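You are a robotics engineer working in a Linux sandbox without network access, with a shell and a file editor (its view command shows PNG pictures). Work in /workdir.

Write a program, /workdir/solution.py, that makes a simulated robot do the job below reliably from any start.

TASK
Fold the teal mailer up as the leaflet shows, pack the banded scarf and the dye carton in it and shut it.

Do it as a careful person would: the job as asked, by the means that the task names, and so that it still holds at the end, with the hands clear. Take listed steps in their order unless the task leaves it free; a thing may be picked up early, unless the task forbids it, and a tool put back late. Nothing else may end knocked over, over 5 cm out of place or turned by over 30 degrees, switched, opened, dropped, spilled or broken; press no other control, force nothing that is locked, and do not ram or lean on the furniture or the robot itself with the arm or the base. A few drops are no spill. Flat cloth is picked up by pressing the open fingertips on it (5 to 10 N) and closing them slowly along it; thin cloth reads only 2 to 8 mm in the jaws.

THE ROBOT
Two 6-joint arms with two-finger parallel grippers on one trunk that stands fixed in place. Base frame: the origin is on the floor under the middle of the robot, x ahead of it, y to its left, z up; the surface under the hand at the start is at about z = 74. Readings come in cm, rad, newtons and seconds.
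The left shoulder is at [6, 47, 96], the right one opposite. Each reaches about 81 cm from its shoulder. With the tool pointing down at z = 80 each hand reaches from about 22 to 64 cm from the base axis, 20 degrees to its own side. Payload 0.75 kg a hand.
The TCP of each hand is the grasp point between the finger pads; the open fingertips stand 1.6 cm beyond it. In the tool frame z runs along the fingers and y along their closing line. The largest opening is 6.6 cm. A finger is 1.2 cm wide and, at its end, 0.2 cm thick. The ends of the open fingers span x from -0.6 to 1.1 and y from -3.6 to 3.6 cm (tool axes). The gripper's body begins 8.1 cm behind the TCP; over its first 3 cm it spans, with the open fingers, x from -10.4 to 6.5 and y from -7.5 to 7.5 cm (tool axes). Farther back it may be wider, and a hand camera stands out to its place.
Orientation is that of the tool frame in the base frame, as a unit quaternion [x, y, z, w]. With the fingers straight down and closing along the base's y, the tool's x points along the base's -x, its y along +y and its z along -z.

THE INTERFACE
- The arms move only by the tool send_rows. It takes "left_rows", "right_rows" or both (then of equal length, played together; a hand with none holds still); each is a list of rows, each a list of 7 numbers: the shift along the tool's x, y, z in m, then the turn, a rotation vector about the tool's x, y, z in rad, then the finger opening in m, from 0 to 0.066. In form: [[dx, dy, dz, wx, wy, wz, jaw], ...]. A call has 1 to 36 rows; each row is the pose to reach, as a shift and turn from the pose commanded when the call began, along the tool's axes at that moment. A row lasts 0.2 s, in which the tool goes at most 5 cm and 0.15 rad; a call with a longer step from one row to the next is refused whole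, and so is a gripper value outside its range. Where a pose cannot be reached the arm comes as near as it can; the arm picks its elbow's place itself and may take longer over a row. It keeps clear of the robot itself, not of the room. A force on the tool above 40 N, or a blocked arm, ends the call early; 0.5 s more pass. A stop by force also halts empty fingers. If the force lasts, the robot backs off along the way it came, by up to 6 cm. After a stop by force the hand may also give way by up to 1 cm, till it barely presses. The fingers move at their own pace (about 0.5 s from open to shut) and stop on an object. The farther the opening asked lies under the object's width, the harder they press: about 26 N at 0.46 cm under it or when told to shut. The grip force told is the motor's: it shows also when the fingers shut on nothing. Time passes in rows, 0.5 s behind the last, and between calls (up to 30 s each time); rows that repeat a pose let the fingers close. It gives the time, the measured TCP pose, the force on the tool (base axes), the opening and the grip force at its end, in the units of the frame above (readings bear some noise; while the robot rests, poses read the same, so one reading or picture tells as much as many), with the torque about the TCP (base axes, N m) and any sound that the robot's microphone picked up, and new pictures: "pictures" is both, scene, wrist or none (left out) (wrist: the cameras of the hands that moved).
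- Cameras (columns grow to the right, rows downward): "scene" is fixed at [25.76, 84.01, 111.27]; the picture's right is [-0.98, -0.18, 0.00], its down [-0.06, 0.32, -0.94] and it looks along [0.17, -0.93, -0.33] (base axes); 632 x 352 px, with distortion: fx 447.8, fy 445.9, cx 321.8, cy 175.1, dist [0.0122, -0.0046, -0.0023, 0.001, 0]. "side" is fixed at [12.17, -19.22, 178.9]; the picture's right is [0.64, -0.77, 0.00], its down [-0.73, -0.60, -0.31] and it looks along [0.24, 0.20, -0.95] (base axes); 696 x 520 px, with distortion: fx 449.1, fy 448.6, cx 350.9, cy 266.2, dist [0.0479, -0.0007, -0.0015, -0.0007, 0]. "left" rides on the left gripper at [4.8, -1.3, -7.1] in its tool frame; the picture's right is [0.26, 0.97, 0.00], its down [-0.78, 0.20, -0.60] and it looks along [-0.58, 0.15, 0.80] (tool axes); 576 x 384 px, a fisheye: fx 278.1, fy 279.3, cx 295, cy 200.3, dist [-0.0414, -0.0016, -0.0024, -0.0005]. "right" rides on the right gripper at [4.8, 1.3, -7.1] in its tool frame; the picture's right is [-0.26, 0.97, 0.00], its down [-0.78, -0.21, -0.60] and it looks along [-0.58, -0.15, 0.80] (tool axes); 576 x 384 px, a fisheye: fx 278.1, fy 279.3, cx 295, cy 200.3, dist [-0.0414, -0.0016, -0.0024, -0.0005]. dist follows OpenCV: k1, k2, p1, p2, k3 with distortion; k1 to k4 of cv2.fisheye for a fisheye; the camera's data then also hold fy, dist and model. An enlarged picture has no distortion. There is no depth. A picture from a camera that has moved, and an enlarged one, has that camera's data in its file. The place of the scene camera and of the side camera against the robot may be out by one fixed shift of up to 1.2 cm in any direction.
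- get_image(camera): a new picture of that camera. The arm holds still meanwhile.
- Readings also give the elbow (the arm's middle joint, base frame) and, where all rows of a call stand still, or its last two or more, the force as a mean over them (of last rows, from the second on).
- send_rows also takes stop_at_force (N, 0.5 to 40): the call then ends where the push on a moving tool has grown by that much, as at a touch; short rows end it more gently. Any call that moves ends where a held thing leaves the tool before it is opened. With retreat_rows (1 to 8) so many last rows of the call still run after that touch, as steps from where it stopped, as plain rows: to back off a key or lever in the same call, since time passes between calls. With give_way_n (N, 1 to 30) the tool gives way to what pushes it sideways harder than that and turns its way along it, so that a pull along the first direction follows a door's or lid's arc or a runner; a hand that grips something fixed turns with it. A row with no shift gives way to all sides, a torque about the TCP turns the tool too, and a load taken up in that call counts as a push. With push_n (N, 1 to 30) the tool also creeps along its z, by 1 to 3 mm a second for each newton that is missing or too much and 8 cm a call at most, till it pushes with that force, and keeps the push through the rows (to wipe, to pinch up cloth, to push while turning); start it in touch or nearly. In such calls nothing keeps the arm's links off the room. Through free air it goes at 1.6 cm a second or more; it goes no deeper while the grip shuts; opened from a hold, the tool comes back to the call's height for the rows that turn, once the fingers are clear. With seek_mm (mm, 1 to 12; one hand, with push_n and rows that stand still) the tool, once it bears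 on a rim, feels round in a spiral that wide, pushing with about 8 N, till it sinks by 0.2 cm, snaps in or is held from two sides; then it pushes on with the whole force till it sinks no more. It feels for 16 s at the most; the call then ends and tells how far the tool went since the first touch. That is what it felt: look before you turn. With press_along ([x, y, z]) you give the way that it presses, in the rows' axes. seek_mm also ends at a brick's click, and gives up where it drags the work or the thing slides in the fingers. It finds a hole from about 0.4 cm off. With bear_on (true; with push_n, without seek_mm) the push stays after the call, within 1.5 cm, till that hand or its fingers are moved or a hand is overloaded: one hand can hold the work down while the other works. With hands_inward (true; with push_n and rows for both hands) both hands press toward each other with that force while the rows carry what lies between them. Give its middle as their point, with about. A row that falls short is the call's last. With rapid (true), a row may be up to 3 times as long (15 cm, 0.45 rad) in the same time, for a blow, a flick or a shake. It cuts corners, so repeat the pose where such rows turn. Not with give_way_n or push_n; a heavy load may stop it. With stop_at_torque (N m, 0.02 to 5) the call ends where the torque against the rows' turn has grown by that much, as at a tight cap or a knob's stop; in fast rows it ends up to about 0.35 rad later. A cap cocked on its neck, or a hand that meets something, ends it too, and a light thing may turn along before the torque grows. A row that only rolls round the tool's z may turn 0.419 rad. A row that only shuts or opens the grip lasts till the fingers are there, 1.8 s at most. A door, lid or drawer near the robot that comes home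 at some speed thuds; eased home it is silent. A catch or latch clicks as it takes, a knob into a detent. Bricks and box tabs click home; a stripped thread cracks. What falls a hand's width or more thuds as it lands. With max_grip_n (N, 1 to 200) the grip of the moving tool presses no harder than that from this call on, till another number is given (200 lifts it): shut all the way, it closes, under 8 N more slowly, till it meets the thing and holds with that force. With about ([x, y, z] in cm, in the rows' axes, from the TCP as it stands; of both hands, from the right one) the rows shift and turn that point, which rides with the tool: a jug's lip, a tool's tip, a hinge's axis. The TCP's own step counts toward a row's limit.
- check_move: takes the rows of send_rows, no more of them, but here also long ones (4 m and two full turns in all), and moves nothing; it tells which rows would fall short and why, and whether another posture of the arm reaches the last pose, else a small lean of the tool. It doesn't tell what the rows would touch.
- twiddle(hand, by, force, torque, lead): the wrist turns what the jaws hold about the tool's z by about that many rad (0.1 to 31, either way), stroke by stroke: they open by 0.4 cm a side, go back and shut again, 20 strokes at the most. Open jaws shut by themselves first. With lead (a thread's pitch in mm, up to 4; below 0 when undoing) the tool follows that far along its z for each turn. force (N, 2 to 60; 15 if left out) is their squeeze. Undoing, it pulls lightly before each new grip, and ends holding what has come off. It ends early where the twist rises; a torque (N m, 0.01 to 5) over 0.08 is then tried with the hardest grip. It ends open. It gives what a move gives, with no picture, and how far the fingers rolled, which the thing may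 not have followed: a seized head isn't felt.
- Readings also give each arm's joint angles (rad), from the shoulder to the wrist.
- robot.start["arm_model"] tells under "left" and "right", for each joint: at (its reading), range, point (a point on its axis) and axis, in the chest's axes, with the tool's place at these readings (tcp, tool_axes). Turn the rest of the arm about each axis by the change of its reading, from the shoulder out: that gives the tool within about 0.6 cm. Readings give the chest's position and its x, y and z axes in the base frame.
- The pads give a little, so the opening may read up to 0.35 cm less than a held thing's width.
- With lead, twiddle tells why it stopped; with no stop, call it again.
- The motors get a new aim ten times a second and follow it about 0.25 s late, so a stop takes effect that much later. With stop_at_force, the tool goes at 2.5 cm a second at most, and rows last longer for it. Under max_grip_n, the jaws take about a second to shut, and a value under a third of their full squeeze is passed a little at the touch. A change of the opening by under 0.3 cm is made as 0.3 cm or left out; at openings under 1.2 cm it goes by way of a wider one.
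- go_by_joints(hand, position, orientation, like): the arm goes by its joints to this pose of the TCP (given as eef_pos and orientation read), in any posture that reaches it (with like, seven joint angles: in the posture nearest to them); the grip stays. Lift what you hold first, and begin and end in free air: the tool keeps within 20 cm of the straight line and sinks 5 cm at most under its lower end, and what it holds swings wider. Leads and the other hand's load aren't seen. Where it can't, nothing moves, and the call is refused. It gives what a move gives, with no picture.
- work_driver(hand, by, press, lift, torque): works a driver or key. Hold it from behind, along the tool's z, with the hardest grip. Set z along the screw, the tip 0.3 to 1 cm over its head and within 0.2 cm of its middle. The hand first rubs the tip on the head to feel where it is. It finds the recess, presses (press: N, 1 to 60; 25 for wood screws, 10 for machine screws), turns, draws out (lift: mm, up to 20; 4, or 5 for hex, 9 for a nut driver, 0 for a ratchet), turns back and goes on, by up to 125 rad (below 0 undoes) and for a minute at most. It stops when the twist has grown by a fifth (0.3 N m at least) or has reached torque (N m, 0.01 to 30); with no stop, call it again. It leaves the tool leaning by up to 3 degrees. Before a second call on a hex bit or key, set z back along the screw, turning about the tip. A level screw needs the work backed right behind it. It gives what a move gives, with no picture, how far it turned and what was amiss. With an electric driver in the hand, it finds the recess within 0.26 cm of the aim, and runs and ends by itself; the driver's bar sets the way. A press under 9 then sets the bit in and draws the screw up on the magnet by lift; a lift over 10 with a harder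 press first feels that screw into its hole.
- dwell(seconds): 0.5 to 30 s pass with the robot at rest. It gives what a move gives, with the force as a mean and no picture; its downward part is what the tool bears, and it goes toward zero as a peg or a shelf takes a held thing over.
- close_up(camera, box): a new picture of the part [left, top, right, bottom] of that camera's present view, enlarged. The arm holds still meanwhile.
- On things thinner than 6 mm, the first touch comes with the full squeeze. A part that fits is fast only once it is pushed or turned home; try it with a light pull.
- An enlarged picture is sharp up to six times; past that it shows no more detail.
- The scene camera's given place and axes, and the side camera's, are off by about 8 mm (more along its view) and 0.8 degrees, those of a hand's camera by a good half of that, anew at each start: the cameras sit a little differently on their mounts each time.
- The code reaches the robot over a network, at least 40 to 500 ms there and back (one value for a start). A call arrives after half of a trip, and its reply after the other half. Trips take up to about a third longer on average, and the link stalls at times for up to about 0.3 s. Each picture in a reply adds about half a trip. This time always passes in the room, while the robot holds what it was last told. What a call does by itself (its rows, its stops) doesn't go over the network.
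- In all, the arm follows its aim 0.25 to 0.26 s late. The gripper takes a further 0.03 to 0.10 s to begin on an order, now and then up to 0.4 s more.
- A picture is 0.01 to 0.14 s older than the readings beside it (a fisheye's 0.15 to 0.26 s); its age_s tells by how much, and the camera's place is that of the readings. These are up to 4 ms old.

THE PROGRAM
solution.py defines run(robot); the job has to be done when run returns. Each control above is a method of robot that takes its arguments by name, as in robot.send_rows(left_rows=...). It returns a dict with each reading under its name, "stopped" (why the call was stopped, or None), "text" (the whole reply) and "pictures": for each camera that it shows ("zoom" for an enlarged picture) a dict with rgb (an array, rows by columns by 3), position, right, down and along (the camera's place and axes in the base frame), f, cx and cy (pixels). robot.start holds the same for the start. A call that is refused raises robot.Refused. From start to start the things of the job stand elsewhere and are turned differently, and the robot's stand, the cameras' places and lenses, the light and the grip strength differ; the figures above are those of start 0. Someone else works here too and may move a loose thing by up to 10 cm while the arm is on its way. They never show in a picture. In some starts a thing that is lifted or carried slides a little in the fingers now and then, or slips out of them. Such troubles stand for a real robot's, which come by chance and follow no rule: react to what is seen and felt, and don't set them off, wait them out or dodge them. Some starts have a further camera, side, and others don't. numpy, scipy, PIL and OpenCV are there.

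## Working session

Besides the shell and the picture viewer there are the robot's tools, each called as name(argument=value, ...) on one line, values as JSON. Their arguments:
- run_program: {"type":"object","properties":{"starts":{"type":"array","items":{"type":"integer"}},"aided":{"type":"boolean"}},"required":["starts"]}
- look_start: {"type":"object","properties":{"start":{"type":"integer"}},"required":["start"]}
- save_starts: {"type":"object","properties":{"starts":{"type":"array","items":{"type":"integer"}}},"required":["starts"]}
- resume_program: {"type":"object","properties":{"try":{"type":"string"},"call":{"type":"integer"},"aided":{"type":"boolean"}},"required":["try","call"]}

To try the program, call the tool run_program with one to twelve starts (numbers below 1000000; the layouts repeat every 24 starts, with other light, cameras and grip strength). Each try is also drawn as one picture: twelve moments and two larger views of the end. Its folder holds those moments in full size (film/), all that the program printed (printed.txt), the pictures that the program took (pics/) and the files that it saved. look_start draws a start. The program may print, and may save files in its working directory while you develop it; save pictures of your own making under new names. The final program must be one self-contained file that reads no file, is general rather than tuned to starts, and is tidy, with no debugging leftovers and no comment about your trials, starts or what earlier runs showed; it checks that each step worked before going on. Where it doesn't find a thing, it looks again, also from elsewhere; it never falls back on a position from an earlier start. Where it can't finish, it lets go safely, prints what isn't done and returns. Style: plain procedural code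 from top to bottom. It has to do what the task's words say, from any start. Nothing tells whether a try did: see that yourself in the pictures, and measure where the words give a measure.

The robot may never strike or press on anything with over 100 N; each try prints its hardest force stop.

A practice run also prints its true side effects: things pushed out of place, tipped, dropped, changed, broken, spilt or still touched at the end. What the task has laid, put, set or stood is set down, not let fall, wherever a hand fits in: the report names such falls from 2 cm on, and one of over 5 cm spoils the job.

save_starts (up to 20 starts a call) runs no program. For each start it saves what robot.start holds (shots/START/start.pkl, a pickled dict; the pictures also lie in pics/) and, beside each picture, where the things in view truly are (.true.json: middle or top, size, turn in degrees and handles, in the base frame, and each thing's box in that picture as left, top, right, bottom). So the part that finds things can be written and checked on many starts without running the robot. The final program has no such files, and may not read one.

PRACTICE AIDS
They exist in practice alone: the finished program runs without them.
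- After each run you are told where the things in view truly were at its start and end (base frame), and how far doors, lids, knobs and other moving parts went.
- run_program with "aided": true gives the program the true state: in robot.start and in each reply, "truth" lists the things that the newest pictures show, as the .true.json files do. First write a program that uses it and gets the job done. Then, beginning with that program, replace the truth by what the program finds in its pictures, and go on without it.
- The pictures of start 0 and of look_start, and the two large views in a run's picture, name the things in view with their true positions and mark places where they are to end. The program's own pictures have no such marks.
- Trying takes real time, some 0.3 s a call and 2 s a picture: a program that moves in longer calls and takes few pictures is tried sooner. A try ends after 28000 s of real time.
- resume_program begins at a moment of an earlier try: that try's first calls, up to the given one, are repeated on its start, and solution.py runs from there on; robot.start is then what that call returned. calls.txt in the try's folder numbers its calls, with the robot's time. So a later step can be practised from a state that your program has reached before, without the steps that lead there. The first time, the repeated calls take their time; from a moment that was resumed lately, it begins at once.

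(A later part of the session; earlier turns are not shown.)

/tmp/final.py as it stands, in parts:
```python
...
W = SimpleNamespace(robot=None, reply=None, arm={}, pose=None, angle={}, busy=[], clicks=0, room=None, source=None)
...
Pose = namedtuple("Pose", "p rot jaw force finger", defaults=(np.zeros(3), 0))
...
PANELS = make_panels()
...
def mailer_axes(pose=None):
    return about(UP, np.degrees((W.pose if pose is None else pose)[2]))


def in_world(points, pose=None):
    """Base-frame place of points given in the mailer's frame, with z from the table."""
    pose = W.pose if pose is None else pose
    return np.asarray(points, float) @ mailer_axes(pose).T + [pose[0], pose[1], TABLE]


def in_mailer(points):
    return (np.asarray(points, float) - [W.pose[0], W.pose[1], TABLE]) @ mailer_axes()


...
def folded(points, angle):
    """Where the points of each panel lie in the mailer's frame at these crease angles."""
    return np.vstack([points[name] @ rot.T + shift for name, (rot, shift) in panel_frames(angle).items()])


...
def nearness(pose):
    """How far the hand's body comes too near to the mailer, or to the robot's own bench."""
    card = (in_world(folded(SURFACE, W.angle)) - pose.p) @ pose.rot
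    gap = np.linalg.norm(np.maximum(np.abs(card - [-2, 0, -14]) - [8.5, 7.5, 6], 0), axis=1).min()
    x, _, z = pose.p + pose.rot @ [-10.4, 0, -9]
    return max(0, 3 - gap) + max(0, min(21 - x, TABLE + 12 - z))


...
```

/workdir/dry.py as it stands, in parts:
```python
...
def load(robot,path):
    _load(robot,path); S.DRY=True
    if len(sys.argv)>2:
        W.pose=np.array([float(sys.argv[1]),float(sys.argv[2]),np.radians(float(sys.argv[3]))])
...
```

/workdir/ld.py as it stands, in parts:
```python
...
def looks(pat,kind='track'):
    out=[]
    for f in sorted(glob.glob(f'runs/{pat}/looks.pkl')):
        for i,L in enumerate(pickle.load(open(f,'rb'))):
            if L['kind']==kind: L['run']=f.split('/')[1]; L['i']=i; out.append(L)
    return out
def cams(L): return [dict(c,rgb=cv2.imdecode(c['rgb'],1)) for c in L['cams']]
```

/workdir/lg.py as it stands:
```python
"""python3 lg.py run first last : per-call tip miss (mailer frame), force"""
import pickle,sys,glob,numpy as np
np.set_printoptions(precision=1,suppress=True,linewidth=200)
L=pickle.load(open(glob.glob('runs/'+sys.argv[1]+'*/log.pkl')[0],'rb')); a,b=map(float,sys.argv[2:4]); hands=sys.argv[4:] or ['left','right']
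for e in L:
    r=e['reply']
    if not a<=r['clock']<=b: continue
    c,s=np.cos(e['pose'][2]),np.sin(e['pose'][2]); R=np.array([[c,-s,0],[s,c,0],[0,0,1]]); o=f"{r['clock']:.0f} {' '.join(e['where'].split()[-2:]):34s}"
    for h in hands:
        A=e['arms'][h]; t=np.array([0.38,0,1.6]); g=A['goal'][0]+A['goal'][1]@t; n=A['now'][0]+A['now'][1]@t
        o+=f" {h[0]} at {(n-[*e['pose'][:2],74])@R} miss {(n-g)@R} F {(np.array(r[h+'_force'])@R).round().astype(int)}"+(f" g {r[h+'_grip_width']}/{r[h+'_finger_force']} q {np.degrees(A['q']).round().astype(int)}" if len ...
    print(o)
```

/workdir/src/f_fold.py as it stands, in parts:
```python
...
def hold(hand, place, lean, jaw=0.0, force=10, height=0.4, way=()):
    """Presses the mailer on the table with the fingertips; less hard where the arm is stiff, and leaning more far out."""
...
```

View /workdir/pics/ends.png

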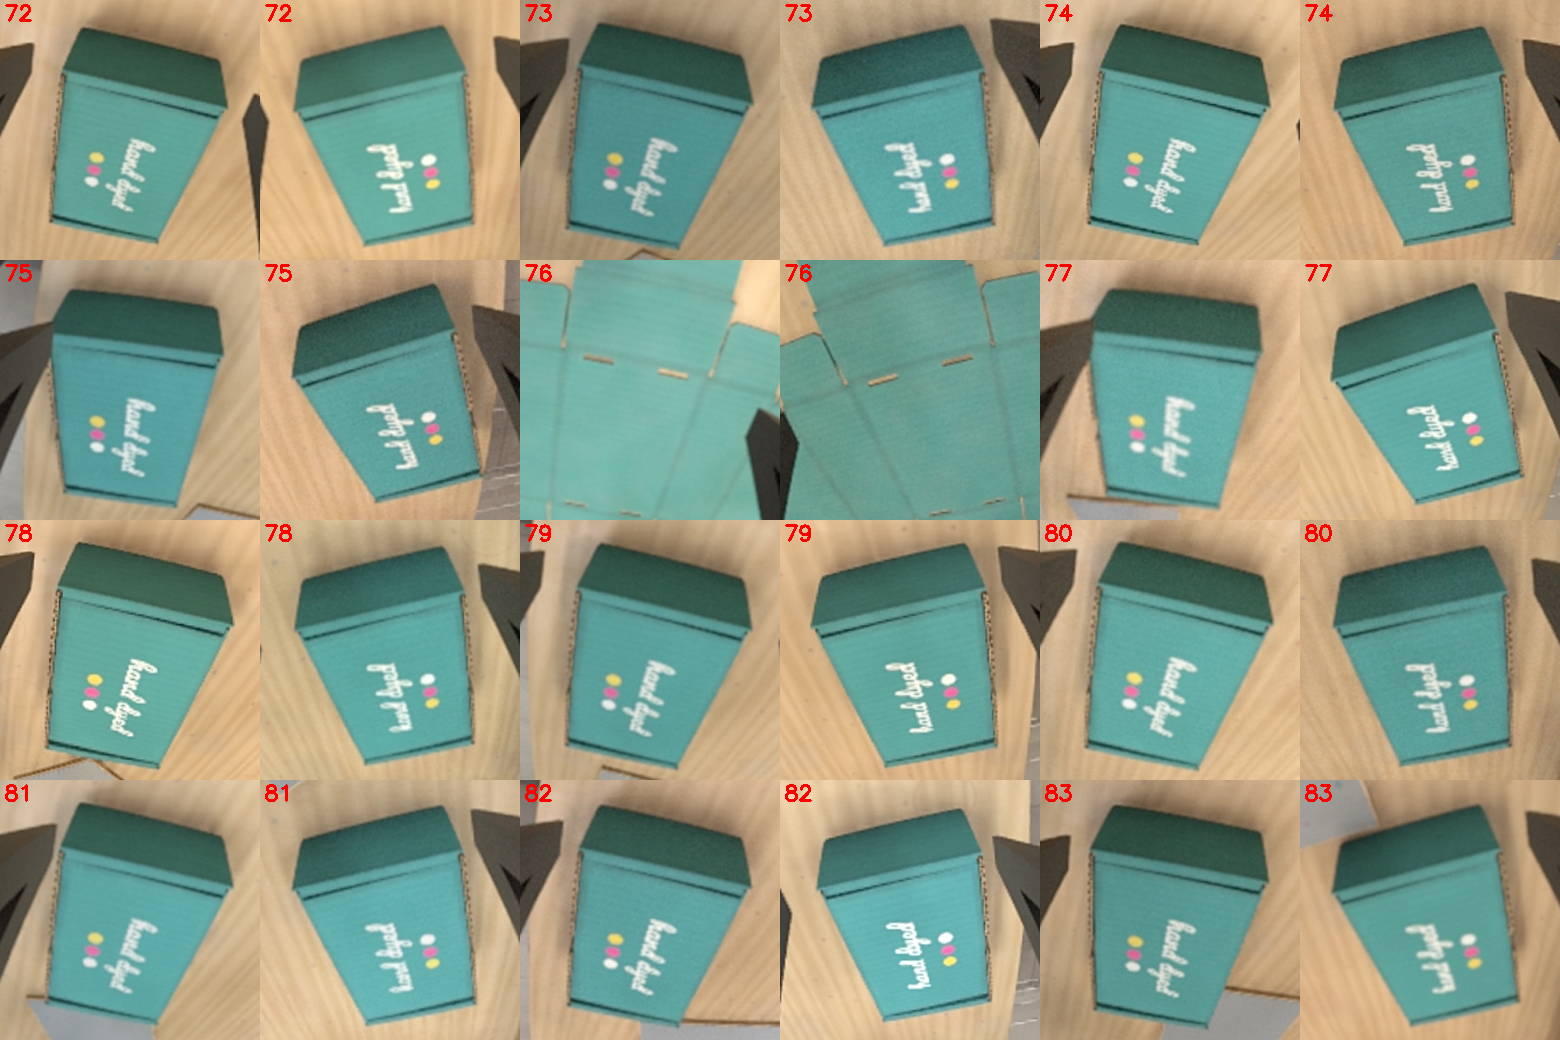

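```bash
cd /workdir; python3 lg.py 083_start76 54 150 | grep -i "drag" | cut -c1-190; sed -n 45,95p runs/083_start83/log.txt | cut -c1-170; grep -n "lift_side\|BLOCKED" runs/083_start74/log.txt | cut -c1-170
```

```text
59 drag_blank:1331 fly:297            l at [-21.1   4.    2.6] miss [0.  0.1 0.2] F [2 0 5] r at [17.5 -3.9  2.8] miss [0.  0.2 0.4] F [-2  2  3]
60 stage:1362 drag_blank:1332         l at [-21.1   4.    0.9] miss [-0.   0.1  0. ] F [2 0 5] r at [17.5 -4.   1.3] miss [0.  0.2 0.4] F [ 1 -4  4]
62 stage:1362 drag_blank:1333         l at [-21.2   4.    0.3] miss [-0.1  0.1 -0.1] F [ 2  0 10] r at [17.6 -4.   0.5] miss [0.1 0.1 0.1] F [ 3 -7 13]
70 stage:1362 drag_blank:1334         l at [-22.2  10.8   0.2] miss [-0.3  0.2 -0.2] F [-4 -7 14] r at [  9.5 -11.9   0.3] miss [ 0.9  2.4 -0.1] F [ 6 14 13]
71 stage:1362 drag_blank:1334         l at [-22.2  10.8   0.2] miss [-0.3  0.2 -0.2] F [-4 -7 14] r at [  9.4 -12.    0.3] miss [ 0.8  2.4 -0.1] F [ 6 12 12]
72 stage:1362 drag_blank:1338         l at [-22.1  10.8   3.2] miss [-0.2  0.3 -0.2] F [ 2  3 -6] r at [  8.3 -13.7   1.2] miss [-0.4  0.7 -2.2] F [-7 12 -6]
74 stage:1362 drag_blank:1339         l at [-22.2  10.6  12.2] miss [-0.3  0.1 -0.2] F [ 0  1 -6] r at [  8.3 -13.7  10.2] miss [-0.4  0.7 -2.2] F [ 2  0 -6]
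87 drag_blank:1331 fly:297            l at [-21.2   2.    2.5] miss [-0.1  0.2  0.1] F [1 2 4] r at [19.8 -2.1  2.3] miss [ 0.3  0.  -0.1] F [0 1 4]
88 stage:1362 drag_blank:1332         l at [-21.2   2.    0.8] miss [-0.1  0.1 -0.1] F [1 2 4] r at [19.9 -2.2  0.7] miss [ 0.4 -0.1 -0.2] F [  9 -10   5]
90 stage:1362 drag_blank:1333         l at [-21.3   2.    0.2] miss [-0.2  0.1 -0.2] F [ 1  5 14] r at [19.5 -2.   0.5] miss [0.  0.1 0.1] F [ 4 -5 15]
95 stage:1362 drag_blank:1334         l at [-21.8   3.    0.2] miss [-0.3  0.2 -0.2] F [-4 -6 15] r at [17.2 -6.7  0.6] miss [-0.4  1.9  0.2] F [-1 12 11]
96 stage:1362 drag_blank:1338         l at [-21.7   3.    3.1] miss [-0.2  0.1 -0.3] F [ 0  3 -7] r at [17.4 -8.2  1.2] miss [-0.2  0.4 -2.2] F [-1  2 -6]
98 stage:1362 drag_blank:1339         l at [-21.7   2.9  12.1] miss [-0.2  0.1 -0.3] F [-2  0 -8] r at [17.3 -8.1 10.5] miss [-0.3  0.5 -1.9] F [ 0 -1 -7]
111 drag_blank:1331 fly:297            l at [-21.2  -0.1   2.5] miss [-0.1  0.1  0.1] F [1 2 4] r at [19.4 -2.1  2.3] miss [-0.1  0.  -0.1] F [0 1 4]
112 stage:1362 drag_blank:1332         l at [-21.2  -0.1   0.9] miss [-0.1 -0.  -0. ] F [2 2 4] r at [19.9 -2.3  0.5] miss [ 0.4 -0.2 -0.4] F [ 9 -9  4]
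114 stage:1362 drag_blank:1333         l at [-21.2  -0.2   0.2] miss [-0.1 -0.1 -0.2] F [ 0  1 14] r at [19.5 -2.   0.5] miss [-0.   0.1  0.1] F [-3  1 15]
118 stage:1362 drag_blank:1334         l at [-21.3  -0.2   0.2] miss [-0.1 -0.  -0.2] F [ 2  3 13] r at [18.6 -4.1  0.5] miss [-0.5  1.6  0.1] F [ 0  9 11]
119 stage:1362 drag_blank:1338         l at [-21.3  -0.3   3.1] miss [-0.2 -0.2 -0.3] F [-1 -2 -8] r at [18.9 -5.4  1.6] miss [-0.1  0.3 -1.8] F [-13  10  -6]
120 stage:1362 drag_blank:1339         l at [-21.2  -0.3  12.1] miss [-0.1 -0.1 -0.3] F [-1  0 -7] r at [18.9 -5.3 10.5] miss [-0.2  0.4 -1.9] F [ 2  0 -6]
134 drag_blank:1331 fly:297            l at [-21.2  -0.1   2.6] miss [-0.1  0.   0.2] F [0 3 4] r at [19.4 -0.   2.2] miss [-0.1  0.1 -0.2] F [-3  2  4]
135 stage:1362 drag_blank:1332         l at [-21.2  -0.1   0.7] miss [-0.1 -0.  -0.2] F [0 3 4] r at [19.5 -0.1  0.9] miss [-0.  0.  0.] F [ 2 -3  5]
137 stage:1362 drag_blank:1333         l at [-21.2  -0.1   0.2] miss [-0.1  0.  -0.2] F [ 2  2 13] r at [19.5 -0.1  0.5] miss [-0.   0.   0.1] F [10 -8 16]
140 stage:1362 drag_blank:1334         l at [-21.2  -0.1   0.2] miss [-0.1  0.1 -0.2] F [ 0  1 13] r at [18.9 -1.7  0.5] miss [-0.4  1.5  0.1] F [-4 11 11]
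142 stage:1362 drag_blank:1338         l at [-21.3  -0.2   3.3] miss [-0.1 -0.1 -0.1] F [ 0 -2 -7] r at [19.  -2.8  1.7] miss [-0.4  0.4 -1.7] F [-9  8 -7]
143 stage:1362 drag_blank:1339         l at [-21.3  -0.1  12.5] miss [-0.2  0.1  0.1] F [ 0  0 -8] r at [18.7 -3.  10.9] miss [-0.6  0.2 -1.5] F [ 1 -1 -7]
[936] step/pack_goods/pack/seek_thing/find_thing banded scarf in mailer [27.9  7.   2.8] moved [-0.19 -0.17  0.3 ] ERR  grip 6.49
[936] slide (36.9,6.3,-79) > (36.5,10.0,-88) goal (36.5,10.0,-88)
[960] step/pack_goods/pack/stage (36.5,10.3,-88) 
[975] step/pack_goods/pack/look_while_held (36.9,10.9,-89) 
[981] step/pack_goods/pack/take_thing/find_thing banded scarf in mailer [30.41 12.11  2.46] moved [-0.28 -0.18 -0.04] ERR  grip 6.49
[1009] step/pack_goods/pack/put_thing banded scarf in mailer [ 0.36 -3.1   9.57] moved [0.02 0.33 0.14] ERR  grip 5.38
[1034] step/pack_goods/pack (36.5,10.3,-87) back=86
[1034] step/pack_goods/pack/find_thing banded scarf in mailer [-0.63 -0.17  2.26] moved [ 0.57 -0.12 -0.24] ERR  grip 6.58
[1045] step/pack_goods/pack/seek_thing/find_thing dye carton in mailer [20.39 10.59  3.03] moved [-0.46 -0.13  0.53] ERR  grip 6.58
[1060] step/pack_goods/pack/look_while_held (37.0,11.0,-88) 
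[1065] step/pack_goods/pack/take_thing/find_thing dye carton in mailer [20.48 10.84  2.56] moved [-0.1   0.06  0.06] ERR  grip 6.58
[1075] BLOCKED the hand misses the dye carton ['take_thing:1485']
[1092] step/pack_goods/pack (36.6,10.4,-88) lo=84 lt=75
[1092] step/pack_goods/pack/find_thing dye carton in mailer [20.1  10.95  3.06] moved [-0.36 -0.15  0.56] ERR  grip 6.4
[1102] step/pack_goods/pack/seek_thing/find_thing dye carton in mailer [20.25 10.84  2.89] moved [-0.21 -0.05  0.39] ERR  grip 6.4
[1117] step/pack_goods/pack/look_while_held (36.9,11.2,-89) lo=90 lt=90
[1123] step/pack_goods/pack/take_thing/find_thing dye carton in mailer [20.6  10.87  2.57] moved [ 0.06 -0.17  0.07] ERR  grip 6.4
[1132] BLOCKED the hand misses the dye carton ['take_thing:1485']
[1149] step/pack_goods/pack (36.2,10.9,-87) 
[1149] step/pack_goods/pack/find_thing dye carton in mailer [20.81 10.87  2.99] moved [-0.46 -0.17  0.49] ERR  grip 6.4
[1159] step/pack_goods/pack/seek_thing/find_thing dye carton in mailer [21.   10.8   3.06] moved [-0.52 -0.1   0.56] ERR  grip 6.4
[1174] step/pack_goods/pack/look_while_held (36.7,11.6,-88) 
[1179] step/pack_goods/pack/take_thing/find_thing dye carton in mailer [21.07 11.08  2.59] moved [ 0.1  -0.19  0.09] ERR  grip 6.4
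[1207] step/pack_goods/pack/put_thing dye carton in mailer [ 0.42 -3.29  9.79] moved [-0.02  0.24  0.3 ] ERR  grip 5.1
[1230] step/pack_goods/pack (36.3,10.8,-87) lw=-7
[1230] step/pack_goods/pack/find_thing dye carton in mailer [-1.3  -0.51  2.93] moved [0.24 2.61 0.43] ERR  grip 6.4
[1230] STATE pack_goods real 2061
[1230] slide (36.3,10.8,-87) > (36.5,7.0,-88) goal (36.5,7.0,-88)
[1257] step/shut_box/stage (36.7,7.0,-87) 
[1273] step/shut_box/fold_wing/look_while_held (37.2,7.8,-88) 
[1321] step/shut_box (36.9,7.2,-86) back=92 tuck=-5 rw=94
[1336] step/shut_box/fold_wing/look_while_held (36.9,7.2,-86) 
[1385] step/shut_box (36.6,7.0,-85) tuck=-2 lw=55
[1385] step/shut_box (36.6,7.0,-85) lw=86
[1401] step/shut_box/fold_tuck/look_while_held (36.8,7.2,-85) 
[1437] step/shut_box (36.8,7.4,-85) tuck=56
[1452] step/shut_box/shut_lid/look_while_held (36.9,7.3,-85) 
[1492] step/shut_box (35.2,8.6,-81) lid=79 tuck=93
[1492] slide (35.2,8.6,-81) > (36.5,7.0,-88) goal (36.5,7.0,-88)
[1522] step/shut_box/stage (36.5,5.4,-84) lid=82
[1536] step/shut_box/shut_lid/look_while_held (36.3,4.6,-84) lid=86
[1540]   TEXT step/shut_box/shut_lid stopped in row 4 (left hand): the force on the tool passed its limit at 47 N (the readings are from after the stop); the commanded po
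[1540] BLOCKED stopped in row 4 (left hand): the force on the tool passed its limit at 47 N (the readings are from after the  ['shut_lid:1208', 'go:826', 'play:237']
[1558] step/shut_box (35.7,4.8,-81) back=88 lid=87 tuck=91
[1558] STATE shut_box real 2610
28:[573] step/fold_sides/lift_side/look_while_held (36.9,6.9,-86) 
33:[705] step/fold_sides/lift_side/look_while_held (37.3,6.7,-85) 
34:[721] BLOCKED the finger slips off the flap's edge ['lift_side:1129', 'loosen_side:1047', 'lift_edge:900']
36:[753] step/fold_sides/lift_side/look_while_held (37.6,7.0,-85) 
```

```bash
cd /workdir; python3 lg.py 083_start83 1060 1190 right | grep "take_thing" | cut -c1-170; python3 lg.py 083_start83 1452 1545 | grep -v "look:\|hold:" | cut -c1-175; cat > wv.py <<'EOF'
import sys,cv2,numpy as np,ld
rows=[]
for run,clocks in [a.split(':') for a in sys.argv[1:]]:
    Ls=ld.looks(run)+ld.looks(run,'thing')
    for c in map(float,clocks.split(',')):
        L=min(Ls,key=lambda L:abs(L['clock']-c))
        for cam in ld.cams(L)[:2]:
            im=cam['rgb'][...,::-1]; im=np.uint8(255*(im/255.)**0.7); im=cv2.resize(im[30:360,120:450],None,fx=1.2,fy=1.2,interpolation=cv2.INTER_CUBIC)
            cv2.putText(im,f"{run[4:]} {L['clock']:.0f}",(4,20),0,0.6,(0,0,255),2); rows.append(im)
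while len(rows)%4: rows.append(0*rows[0])
cv2.imwrite('pics/wv.png',np.vstack([np.hstack(rows[i:i+4]) for i in range(0,len(rows),4)]))
EOF
python3 wv.py 083_start83:1492,1522,1065,1123,1179
```

```text
1064 take_thing:1470 fly:297            r at [21.  11.   7.2] miss [0.1 0.1 0.1] F [ 10 -10   2] g 6.58/0.1 q [  47   38   83  -20   44 -118]
1065 take_thing:1471 pictures:517       r at [20.9 11.1  7. ] miss [ 0.   0.1 -0. ] F [  9 -10   3] g 6.58/0.0 q [  47   38   83  -21   44 -118]
1068 pack:1539 take_thing:1477          r at [20.6 11.5  5.9] miss [0.1 1.7 2.6] F [ 7  4 21] g 6.58/0.0 q [  47   39   84  -24   40 -110]
1069 pack:1539 take_thing:1478          r at [20.3 12.   5.6] miss [-0.2  2.2  4.1] F [16 -3 28] g 6.58/0.0 q [  47   40   84  -25   38 -108]
1075 pack:1539 take_thing:1479          r at [20.3 12.2  5.5] miss [-0.2  2.4  4. ] F [ 9  3 27] g 0.0/0.1 q [  46   40   84  -26   38 -107]
1122 take_thing:1470 fly:297            r at [21.  11.   6.8] miss [-0.  -0.1 -0.1] F [  9 -11   2] g 6.4/0.1 q [  47   38   83  -20   44 -118]
1123 take_thing:1471 pictures:517       r at [20.9 11.1  6.8] miss [-0.1 -0.  -0.1] F [  9 -10   3] g 6.4/0.0 q [  47   38   83  -20   44 -118]
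1125 pack:1539 take_thing:1477          r at [20.7 11.4  5.8] miss [0.1 1.5 2.6] F [ 4  5 20] g 6.4/0.1 q [  47   39   84  -24   40 -111]
1126 pack:1539 take_thing:1478          r at [20.5 12.   5.5] miss [-0.1  2.1  4.1] F [17 -4 27] g 6.4/0.1 q [  47   39   84  -25   38 -107]
1132 pack:1539 take_thing:1479          r at [20.4 12.2  5.3] miss [-0.2  2.3  3.9] F [14  0 26] g 0.0/17.7 q [  47   40   84  -25   38 -107]
1178 take_thing:1470 fly:297            r at [21.5 11.3  7.2] miss [0.  0.1 0.2] F [  9 -11   3] g 6.4/0.1 q [  47   38   83  -20   45 -118]
1179 take_thing:1471 pictures:517       r at [21.4 11.5  7.2] miss [-0.1  0.3  0.2] F [ 7 -8  3] g 6.4/0.1 q [  47   38   83  -21   44 -118]
1181 pack:1539 take_thing:1477          r at [21.2 10.2  3.2] miss [ 0.2  0.1 -0.1] F [0 3 4] g 6.4/0.1 q [  48   41   85  -24   39 -113]
1183 pack:1539 take_thing:1478          r at [21.2  9.8  1.1] miss [ 0.2 -0.3 -0.4] F [ 6 -5  4] g 6.4/0.1 q [  48   43   85  -25   38 -111]
1186 pack:1539 take_thing:1479          r at [21.2  9.9  1.2] miss [ 0.1 -0.2 -0.3] F [ 4 -3  2] g 5.1/10.0 q [  48   43   85  -26   38 -111]
1188 pack:1539 take_thing:1483          r at [21.2  9.7  4.1] miss [ 0.2 -0.4 -0.5] F [-6  7 -8] g 5.1/9.5 q [  48   40   85  -23   42 -114]
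1454 shut_lid:1207 fly:297              l at [-3.2  6.  23.3] miss [-0.2 -0.3 -0.2] F [-13  -9  -5] r at [ 9.2 -2.9  5.2] miss [ 0.4 -0.3 -1.8] F [ 2 -2  2]
1456 shut_box:1632 shut_lid:1208        l at [-3.   6.2 19.9] miss [ 0.  -0.1 -0.2] F [2 1 5] r at [ 9.2 -2.9  5.2] miss [ 0.4 -0.3 -1.8] F [ 2 -2  3]
1464 shut_box:1632 shut_lid:1209        l at [-2.7 -2.6  8.6] miss [ 0.3 -0.2 -0. ] F [ 2 -1  7] r at [ 9.3 -2.9  5.1] miss [ 0.4 -0.3 -1.9] F [ 1 -2  2]
1465 shut_box:1632 shut_lid:1209        l at [-2.8 -2.6  7.6] miss [ 0.2 -0.1 -0.3] F [5 2 6] r at [ 9.3 -2.9  5.1] miss [ 0.4 -0.3 -1.9] F [ 0 -2  3]
1469 shut_box:1632 shut_lid:1212        l at [-2.9 -4.8  7.1] miss [0.1 0.5 0.9] F [-14  -3  31] r at [ 9.3 -2.9  5. ] miss [ 0.5 -0.4 -2. ] F [ 1 -2  2]
1480 shut_lid:1213 wait:830             l at [-2.9 -4.7  7.1] miss [0.1 0.6 1. ] F [-10  -3  32] r at [ 9.3 -2.9  4.9] miss [ 0.5 -0.4 -2.1] F [ 0 -1  3]
1481 shut_lid:1214 let_go:857           l at [-2.9 -5.1  7.1] miss [ 0.1  0.2 -0. ] F [ 0  1 -5] r at [ 9.3 -2.9  4.9] miss [ 0.5 -0.4 -2.1] F [ 0 -1  2]
1482 shut_lid:1214 let_go:858           l at [-3.1 -5.2 14. ] miss [-0.1  0.1 -0.2] F [ 0  1 -5] r at [ 9.3 -2.9  4.9] miss [ 0.5 -0.4 -2.1] F [ 1 -1  2]
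1483 shut_lid:1215 let_go:857           l at [-3.1 -5.3 14. ] miss [-0.1  0.  -0.1] F [ 0  0 -6] r at [ 8.9 -2.6  7.7] miss [ 0.  -0.  -0.3] F [-2  3 -7]
1485 shut_lid:1215 let_go:858           l at [-3.  -5.2 14.2] miss [0.  0.1 0. ] F [ 0  1 -6] r at [ 8.9 -2.6 16. ] miss [ 0.  -0.1 -0. ] F [ 1 -2 -7]
1503 pinch_front_wall:866 fly:297       l at [-16.6   1.7  18.2] miss [-0.1 -0.   0.2] F [ 4  3 -3] r at [ 5.4 -6.   8.6] miss [-0.1 -0.2  0.1] F [10 -7  4]
1504 slide_box:1346 pinch_front_wall:867 l at [-16.6   1.7  18.2] miss [-0.1 -0.   0.2] F [ 4  3 -2] r at [ 2.9 -4.8  6.6] miss [-0.7  0.9  2.6] F [ 9 -8 15]
1506 slide_box:1346 pinch_front_wall:868 l at [-16.6   1.7  18.2] miss [-0.1 -0.   0.2] F [ 4  2 -2] r at [ 2.6 -4.8  6.6] miss [-1.   0.9  2.6] F [ 8 -5 21]
1507 slide_box:1346 pinch_front_wall:869 l at [-16.6   1.7  18.2] miss [-0.1 -0.   0.2] F [ 3  2 -2] r at [ 2.6 -4.8  6.6] miss [-1.   0.9  2.6] F [ 7 -4 21]
1509 stage:1362 slide_box:1347          l at [-16.6   1.7  18.2] miss [-0.1 -0.   0.2] F [ 3  2 -2] r at [ 3.5 -4.5  6.6] miss [-1.2  0.5  2.6] F [-13   9   6]
1510 slide_box:1349 free_front_wall:873 l at [-18.3  -1.6  18.2] miss [-0.1 -0.1  0.2] F [ 2  3 -2] r at [ 2.4 -5.3  6.5] miss [-1.2  0.4  2.5] F [-12   5   6]
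1511 slide_box:1349 free_front_wall:874 l at [-18.3  -1.6  18.2] miss [-0.1 -0.1  0.2] F [ 3  3 -2] r at [ 2.6 -5.4  6.3] miss [-1.   0.2  2.3] F [-9  3  6]
1513 slide_box:1349 free_front_wall:875 l at [-18.4  -1.7  18.2] miss [-0.2 -0.1  0.2] F [ 2  3 -2] r at [14.9 -5.9 16.1] miss [-0.1  0.1  0.1] F [-8  7 -3]
1514 fly:296 anchor:255                 l at [-18.3  -1.7  18.2] miss [-0.1 -0.1  0.2] F [ 2  2 -2] r at [15.  -6.  16.1] miss [-0.   0.   0.1] F [-9  7 -3]
1539 shut_lid:1207 fly:297              l at [-3.2 -2.9  7.1] miss [-0.2  0.1 -0.4] F [-10  -5   3] r at [ 8.  -2.1  7.1] miss [-0.2  0.1  0.1] F [ 6 -6 18]
1540 shut_box:1632 shut_lid:1208        l at [-2.9 -2.8  6.4] miss [0.1 0.1 2.3] F [4 0 4] r at [ 8.  -2.1  7.2] miss [-0.2  0.2  0.2] F [ 3 -1  4]
1542 back_off:1562 attempt:1555         l at [-3.  -2.7  6.4] miss [-0.1  0.1  0. ] F [-3 -2  0] r at [ 8.  -2.   7.3] miss [-0.   0.1  0.1] F [0 0 0]
1543 back_off:1564 attempt:1555         l at [-3.  -2.8 10.1] miss [-0.1  0.1 -0.3] F [-1  0 -6] r at [ 8.  -2.   7.3] miss [-0.  0.  0.] F [0 0 0]
1545 back_off:1564 attempt:1555         l at [-2.9 -2.9 17. ] miss [ 0.  -0.  -0.4] F [ 0  0 -6] r at [ 8.  -2.   7.3] miss [-0.   0.1  0. ] F [0 0 1]
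```

View /workdir/pics/wv.png

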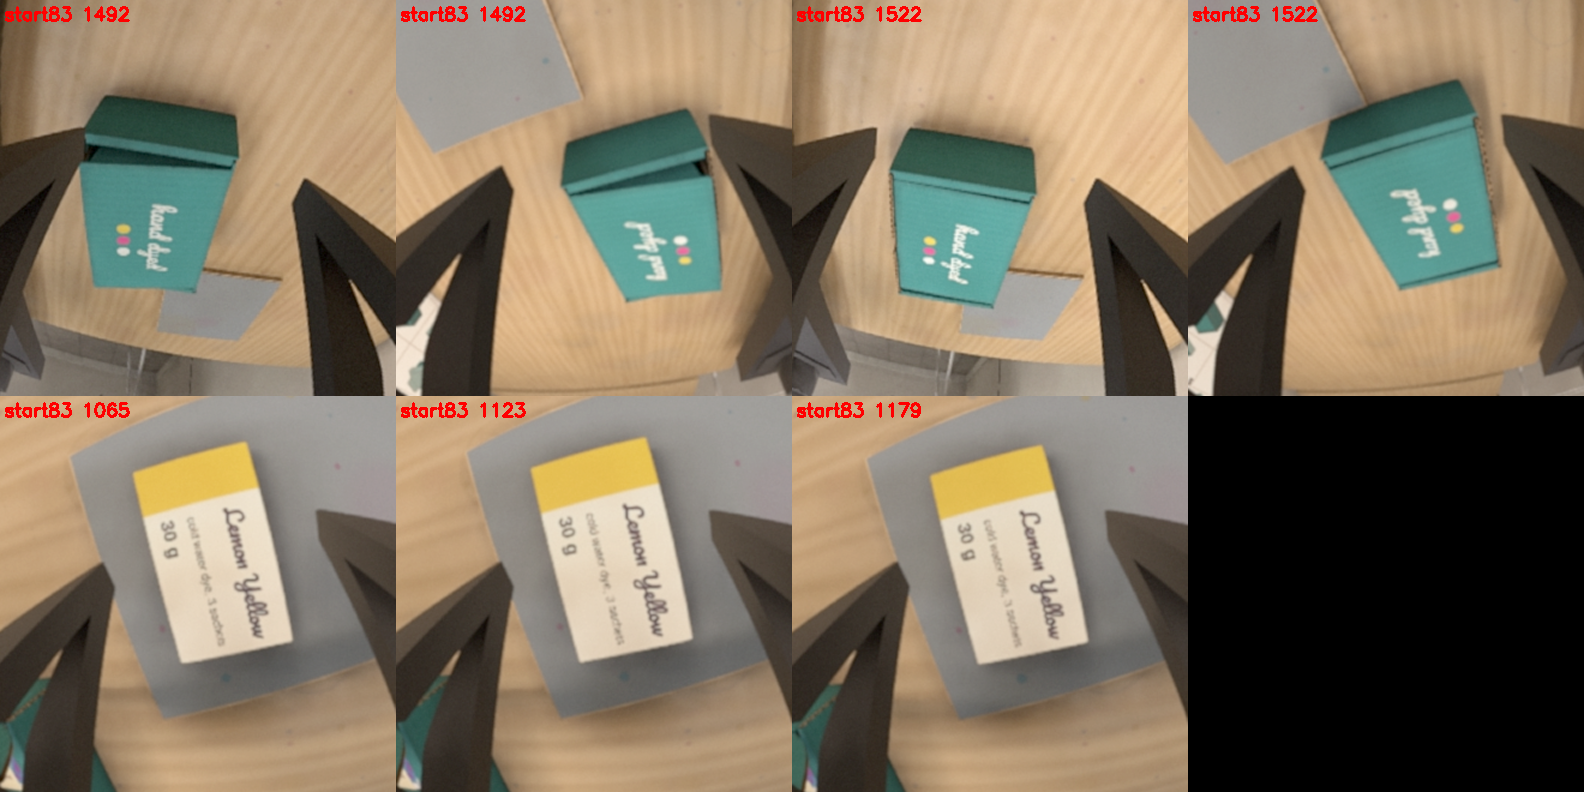

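```bash
cd /workdir; cat > nb.py <<'EOF'
import sys,glob,pickle,numpy as np,ld
exec(''.join(open(f).read() for f in sorted(glob.glob('src/[a-w]_*.py'))))
np.set_printoptions(precision=1,suppress=True,linewidth=200)
EDGE={name: np.vstack([np.linspace([*a, 0], [*b, 0], 8) for a, b in zip(p[3], p[3][1:] + p[3][:1])]) for name, p in PANELS.items()}
for d in sorted(glob.glob('runs/07[89]_*')+glob.glob('runs/08[23]_*')):
    if not glob.glob(d+'/log.pkl'): continue
    LOG=pickle.load(open(d+'/log.pkl','rb')); Ls=[L for L in pickle.load(open(d+'/looks.pkl','rb')) if L['kind']=='thing']; out=[]; hold=[]
    for i,e in enumerate(LOG):
        w=e['where'].split()
        if w[-1].startswith('take_thing') and e['reply']['right_grip_width']>6 and LOG[i+1]['where'].split()[-1].startswith('take_thing') and LOG[i+1]['reply']['right_grip_width']<6:
            W.pose=e['pose']; W.angle=min(Ls,key=lambda L:abs(L['clock']-e['reply']['clock']))['angle']; A=e['arms']['right']; p,rot=A['goal']
            card=(in_world(folded(EDGE,W.angle))-p)@rot; g=np.linalg.norm(np.maximum(np.abs(card-[-2,0,-14])-[8.5,7.5,6],0),axis=1); k=g.argmin()
            out.append(f"near {nearness(Pose(p,rot,0)):.1f} gap {g[k]:.1f} dz {A['now'][0][2]-p[2]:.1f}"+(f" card {card[k]} tcp {in_mailer(p)} zaxis {(rot[:,2]@mailer_axes()).round(2)*10}" if g[k]<2.5 else ''))
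        if any(x.startswith('hold_side_wall') for x in w) and not any(x.startswith('hold_side_wall') for x in LOG[i+1]['where'].split()):
            h='left' if np.linalg.norm(e['arms']['left']['force'])>0 else 'right'; A=e['arms'][h]; t=np.array([.38,0,1.6]); hold.append((A['now'][0]+A['now'][1]@t-A['goal'][0]-A['goal'][1]@t)[2])
    print(d[5:],np.array(hold),' | '.join(o for o in out if 'card' in o))
EOF
python3 nb.py
```

```text
079_start48 [-0.2 -0.3 -0.2 -0.1 -0.1  0.2] 
079_start49 [-0.1 -0.1 -0.1 -0.2 -0.1 -0.1] 
079_start50 [-0.1 -0.1 -0.  -0.1 -0.1 -0.1] 
079_start51 [-0.1 -0.  -0.  -0.2 -0.2  0. ] near 1.0 gap 0.0 dz -0.3 card [ -7.   -7.5 -12.8] tcp [23.1 16.8  2.8] zaxis [ 0.8  4.3 -9. ]
079_start52 [-0.1 -0.1 -0.  -0.  -0.1 -0.1 -0.1 -0.9] 
079_start53 [-0.2 -0.2 -0.1 -0.2 -0.2 -0.3] near 0.1 gap 0.9 dz 0.1 card [ -6.2   8.4 -12.6] tcp [25.2 -1.7  2.7] zaxis [ 1.5 -4.1 -9. ]
079_start54 [-0.1 -0.1 -0.1 -0.2 -0.1  0.1] 
079_start55 [-0.1 -0.2 -0.1 -0.1 -0.1 -0. ] near 0.0 gap 1.1 dz -0.1 card [-11.6  -2.1 -17.2] tcp [30.4  2.9  2.9] zaxis [ 3.6 -0.2 -9.3]
079_start56 [-0.2 -0.2 -0.2 -0.2 -0.1  0.1] 
079_start57 [-0.2 -0.3 -0.2 -0.2 -0.   0.   0.1] near 0.0 gap 1.6 dz -0.1 card [ -0.6   9.1 -13.4] tcp [24.   3.3  2.9] zaxis [ 1.2 -4.2 -9. ]
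079_start58 [] 
079_start59 [-0.2 -0.2 -0.2  0.2  0.1 -1.6] near 0.0 gap 1.3 dz -0.2 card [  3.5  -8.8 -11.6] tcp [22.3  8.9  2.8] zaxis [-0.1  4.4 -9. ]
082_start60 [-0.1 -0.2 -0.2 -0.1 -0.1  0.1] 
082_start61 [-0.1 -0.2 -0.1 -0.  -0.1 -0.1] 
082_start62 [-0.2 -0.2 -0.2 -0.1 -0.2 -0.1] 
082_start63 [-0.2 -0.2 -0.2 -0.2 -0.2  0. ] 
082_start64 [] 
082_start65 [-0.1 -0.1 -0.1 -0.  -0.  -0.1 -0.  -0.1] 
082_start66 [-0.1 -0.1 -0.1 -0.1 -0.   0. ] 
082_start67 [-0.2 -0.1 -0.2 -0.1 -0.1 -0. ] 
082_start68 [-0.1 -0.1 -0.1 -0.1 -0.1 -0.1 -0. ] 
082_start69 [-0.2 -0.2 -0.2 -0.1 -0.1 -0.1] 
082_start70 [-0.2 -0.2 -0.2 -0.2  0.  -0.  -0.4] 
082_start71 [-0.2 -0.2 -0.1 -0.  -0.  -0. ] 
083_start72 [-0.2 -0.2 -0.1 -0.2 -0.2 -0.1] 
083_start73 [-0.2 -0.1 -0.1 -0.1 -0.  -0.4] 
083_start74 [-0.1 -0.1 -0.1 -0.1 -0.1  0. ] 
083_start75 [-0.1 -0.1 -0.1 -0.1 -0.1  0. ] near 1.3 gap 0.0 dz -0.1 card [ -7.1  -7.4 -12.3] tcp [22.8 16.6  2.9] zaxis [ 0.8  4.3 -9. ]
083_start76 [] 
083_start77 [-0.1 -0.  -0.  -0.1 -0.1 -0.1] near 0.0 gap 1.0 dz -0.1 card [ -5.    8.5 -15.8] tcp [25.4 -1.9  2.8] zaxis [ 1.5 -4.1 -9. ]
083_start78 [-0.1 -0.1 -0.1 -0.2 -0.2  0. ] 
083_start79 [-0.2 -0.2 -0.2 -0.1 -0.1 -0.1] near 0.0 gap 1.0 dz -0.2 card [-11.5  -2.  -17.2] tcp [30.2  3.   2.8] zaxis [ 3.6 -0.2 -9.3]
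083_start80 [-0.1 -0.1 -0.1 -0.1 -0.1  0. ] 
083_start81 [-0.3 -0.3 -0.3 -0.1 -0.1  0. ] near 0.0 gap 1.3 dz -0.1 card [ -1.    8.8 -13.6] tcp [23.9  2.8  2.9] zaxis [ 1.2 -4.2 -9. ]
083_start82 [-0.1 -0.1 -0.1 -0.  -0.1  0. ] 
083_start83 [-0.2 -0.1 -0.2 -0.2 -0.1  0.3  0.1 -1.6  0.2] near 1.4 gap 0.0 dz 4.0 card [ 1.4 -7.4 -8.1] tcp [20.5  8.8  2.7] zaxis [-0.   4.4 -9. ] | near 1.3 gap 0.0 dz 4.0 card [ 1.3 -7.4 -8.4] tcp [20.6  8.8  2.7] zaxis [-0.1  4.4 -9. ] | near 0.8 gap 0.1 dz -0.4 card [  2.8  -7.6 -12. ] tcp [21.1  9.   2.8] zaxis [-0.1  4.4 -9. ]
```

```bash
cd /workdir; for d in runs/07[89]_* runs/08[23]_*; do echo -n "$(basename $d) "; grep "pack/look_while_held" $d/log.txt | awk '{printf "%s ", $3}'; echo; done | awk '{split($2,a,","); if (a[2]>8) print}'; python3 lg.py 083_start83 560 582 right | cut -c1-170
```

```text
079_start52 (36.7,11.5,-88) (36.6,11.3,-89) 
079_start57 (36.4,8.6,-88) (36.2,8.6,-88) 
079_start59 (36.9,12.8,-89) (36.9,12.8,-89) 
083_start81 (36.6,8.7,-88) (36.6,8.5,-88) 
083_start83 (36.9,10.9,-89) (37.0,11.0,-88) (36.9,11.2,-89) (36.7,11.6,-88) 
565 fold_ears:1613 straighten_walls:1012 r at [7.6 2.4 5.7] miss [ 0.   0.2 -0.4] F [ 2 -2  2] g 6.6/0.0 q [ 46  66  50  88  51 -92]
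569 fold_ears:1613 straighten_walls:1013 r at [18.1 -0.1 13.5] miss [-0.2  0.1  0.5] F [-9 12 -4] g 6.6/0.1 q [ 44  33  89  72  40 -48]
573 straighten_walls:1017 fly:297      r at [ 4.8 -5.8  5.5] miss [-0.1 -0.3 -0. ] F [-4  3  4] g 5.0/0.1 q [ 71  65  32  -8  60 -14]
576 fold_ears:1613 straighten_walls:1018 r at [ 4.8 -3.6  5.6] miss [-0.2 -0.5 -0.4] F [ 4 -3  2] g 5.03/1.1 q [ 69  67  29  -8  59 -14]
579 fold_ears:1613 straighten_walls:1019 r at [ 9.6 -5.6  6.1] miss [-4.5 -1.1 -7.8] F [ 6 -2 -5] g 5.0/0.0 q [ 69  62  35  -6  71 -23]
580 back_off:1562 attempt:1555         r at [ 9.2 -5.5  6.9] miss [-0.4  0.1  0.8] F [-16   7  -2] g 6.6/0.1 q [ 69  62  34  -7  72 -23]
581 back_off:1564 attempt:1555         r at [ 9.5 -6.8 11.3] miss [-0.5 -0.1  1.5] F [-25  12  -2] g 6.6/0.0 q [ 70  55  38  -7  73 -22]
```

```bash
cd /workdir; python3 - <<'EOF'
import pickle,numpy as np
np.set_printoptions(precision=1,suppress=True,linewidth=200)
L=pickle.load(open('runs/083_start83/log.pkl','rb'))
for e in L:
    r=e['reply']
    if 572<=r['clock']<=586:
        A=e['arms']['right']; print(round(r['clock']),e['where'].split()[-1],np.degrees(r['right_joint angles']),'eef',np.array(r['right_eef_pos']),'cmd',A['command'][0],'goal',A['goal'][0],'F',np.array(r['right_force']), 'pose',e['pose'][:2])
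EOF
grep -n -A3 "^2[0-9][0-9]" runs/083_start83/calls.txt | awk '$0 ~ / 57[0-9]\./' | cut -c1-200 | sort -u | head; sed -n 22,30p runs/083_start83/log.txt | cut -c1-150
```

```text
573 fly:297 [ 70.6  65.3   0.   31.6  -8.3  60.3 -14. ] eef [30.7 15.7 81.2] cmd [30.9 15.8 81.7] goal [31. 16. 81.] F [2.3 4.3 3.9] pose [36.6 21.4]
576 straighten_walls:1018 [ 68.8  66.7   0.   29.2  -8.2  59.  -13.8] eef [33.  15.8 81.4] cmd [33.7 15.8 82.7] goal [33.4 16.  81.6] F [-2.6 -4.3  2.5] pose [36.6 21.4]
579 straighten_walls:1019 [ 68.7  62.    0.   34.7  -6.5  71.1 -22.7] eef [31.  11.2 82. ] cmd [32.5  6.7 93. ] goal [32.6  7.1 89.4] F [-1.8 -5.9 -4.7] pose [36.6 21.4]
580 attempt:1555 [ 68.8  61.9   0.   33.6  -6.7  71.5 -22.8] eef [31.1 11.6 82.7] cmd [31.1 11.8 84.1] goal [31.3 11.6 81.6] F [ 6.1 16.1 -1.5] pose [36.6 21.4]
581 attempt:1555 [ 69.9  55.4   0.   37.9  -6.9  73.3 -22. ] eef [29.7 11.1 87.1] cmd [29.8 11.2 89.4] goal [30.2 11.  85.4] F [10.1 25.8 -1.5] pose [36.6 21.4]
583 attempt:1555 [ 69.9  58.    0.   20.   -6.   88.5 -26. ] eef [29.4 11.1 93.7] cmd [29.4 11.1 93.3] goal [30.2 11.  92.4] F [ -6.2 -16.3  -2. ] pose [36.6 21.4]
584 attempt:1555 [ 69.9  58.8   0.   18.7  -5.9  89.5 -26.1] eef [29.4 11.  93.5] cmd [29.4 11.1 93.3] goal [30.2 11.  92.4] F [ -6.2 -15.4  -2.5] pose [36.6 21.4]
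586 attempt:1555 [ 70.   58.9   0.   18.6  -5.9  89.5 -26.1] eef [29.4 11.1 93.5] cmd [29.4 11.1 93.3] goal [30.2 11.  92.4] F [ -5.  -15.7  -2. ] pose [36.6 21.4]
202:202 573.4 s send_rows
203:203 575.9 s send_rows
204:204 578.6 s send_rows
[491] step/fold_ears (36.3,21.4,-85) rbe=104
[505] step/fold_ears/fold_ear/look_while_held (36.6,21.3,-86) 
[539] step/fold_ears (36.4,21.3,-85) rfe=96
[553] step/fold_ears/straighten_walls/look_while_held (36.6,21.4,-86) 
[579]   TEXT step/fold_ears/straighten_walls stopped in row 11 (right hand): the force on the tool passed its limit at 40 N (the readings are from aft
[579] BLOCKED stopped in row 11 (right hand): the force on the tool passed its limit at 40 N (the readings are from after th ['straighten_walls:1019',
[595] step/fold_ears (36.4,21.3,-85) front=89 back=87 tuck=-1
[595] STATE fold_ears real 940
[612] step/fold_sides/lift_side/look_while_held (36.6,21.5,-85) 
```

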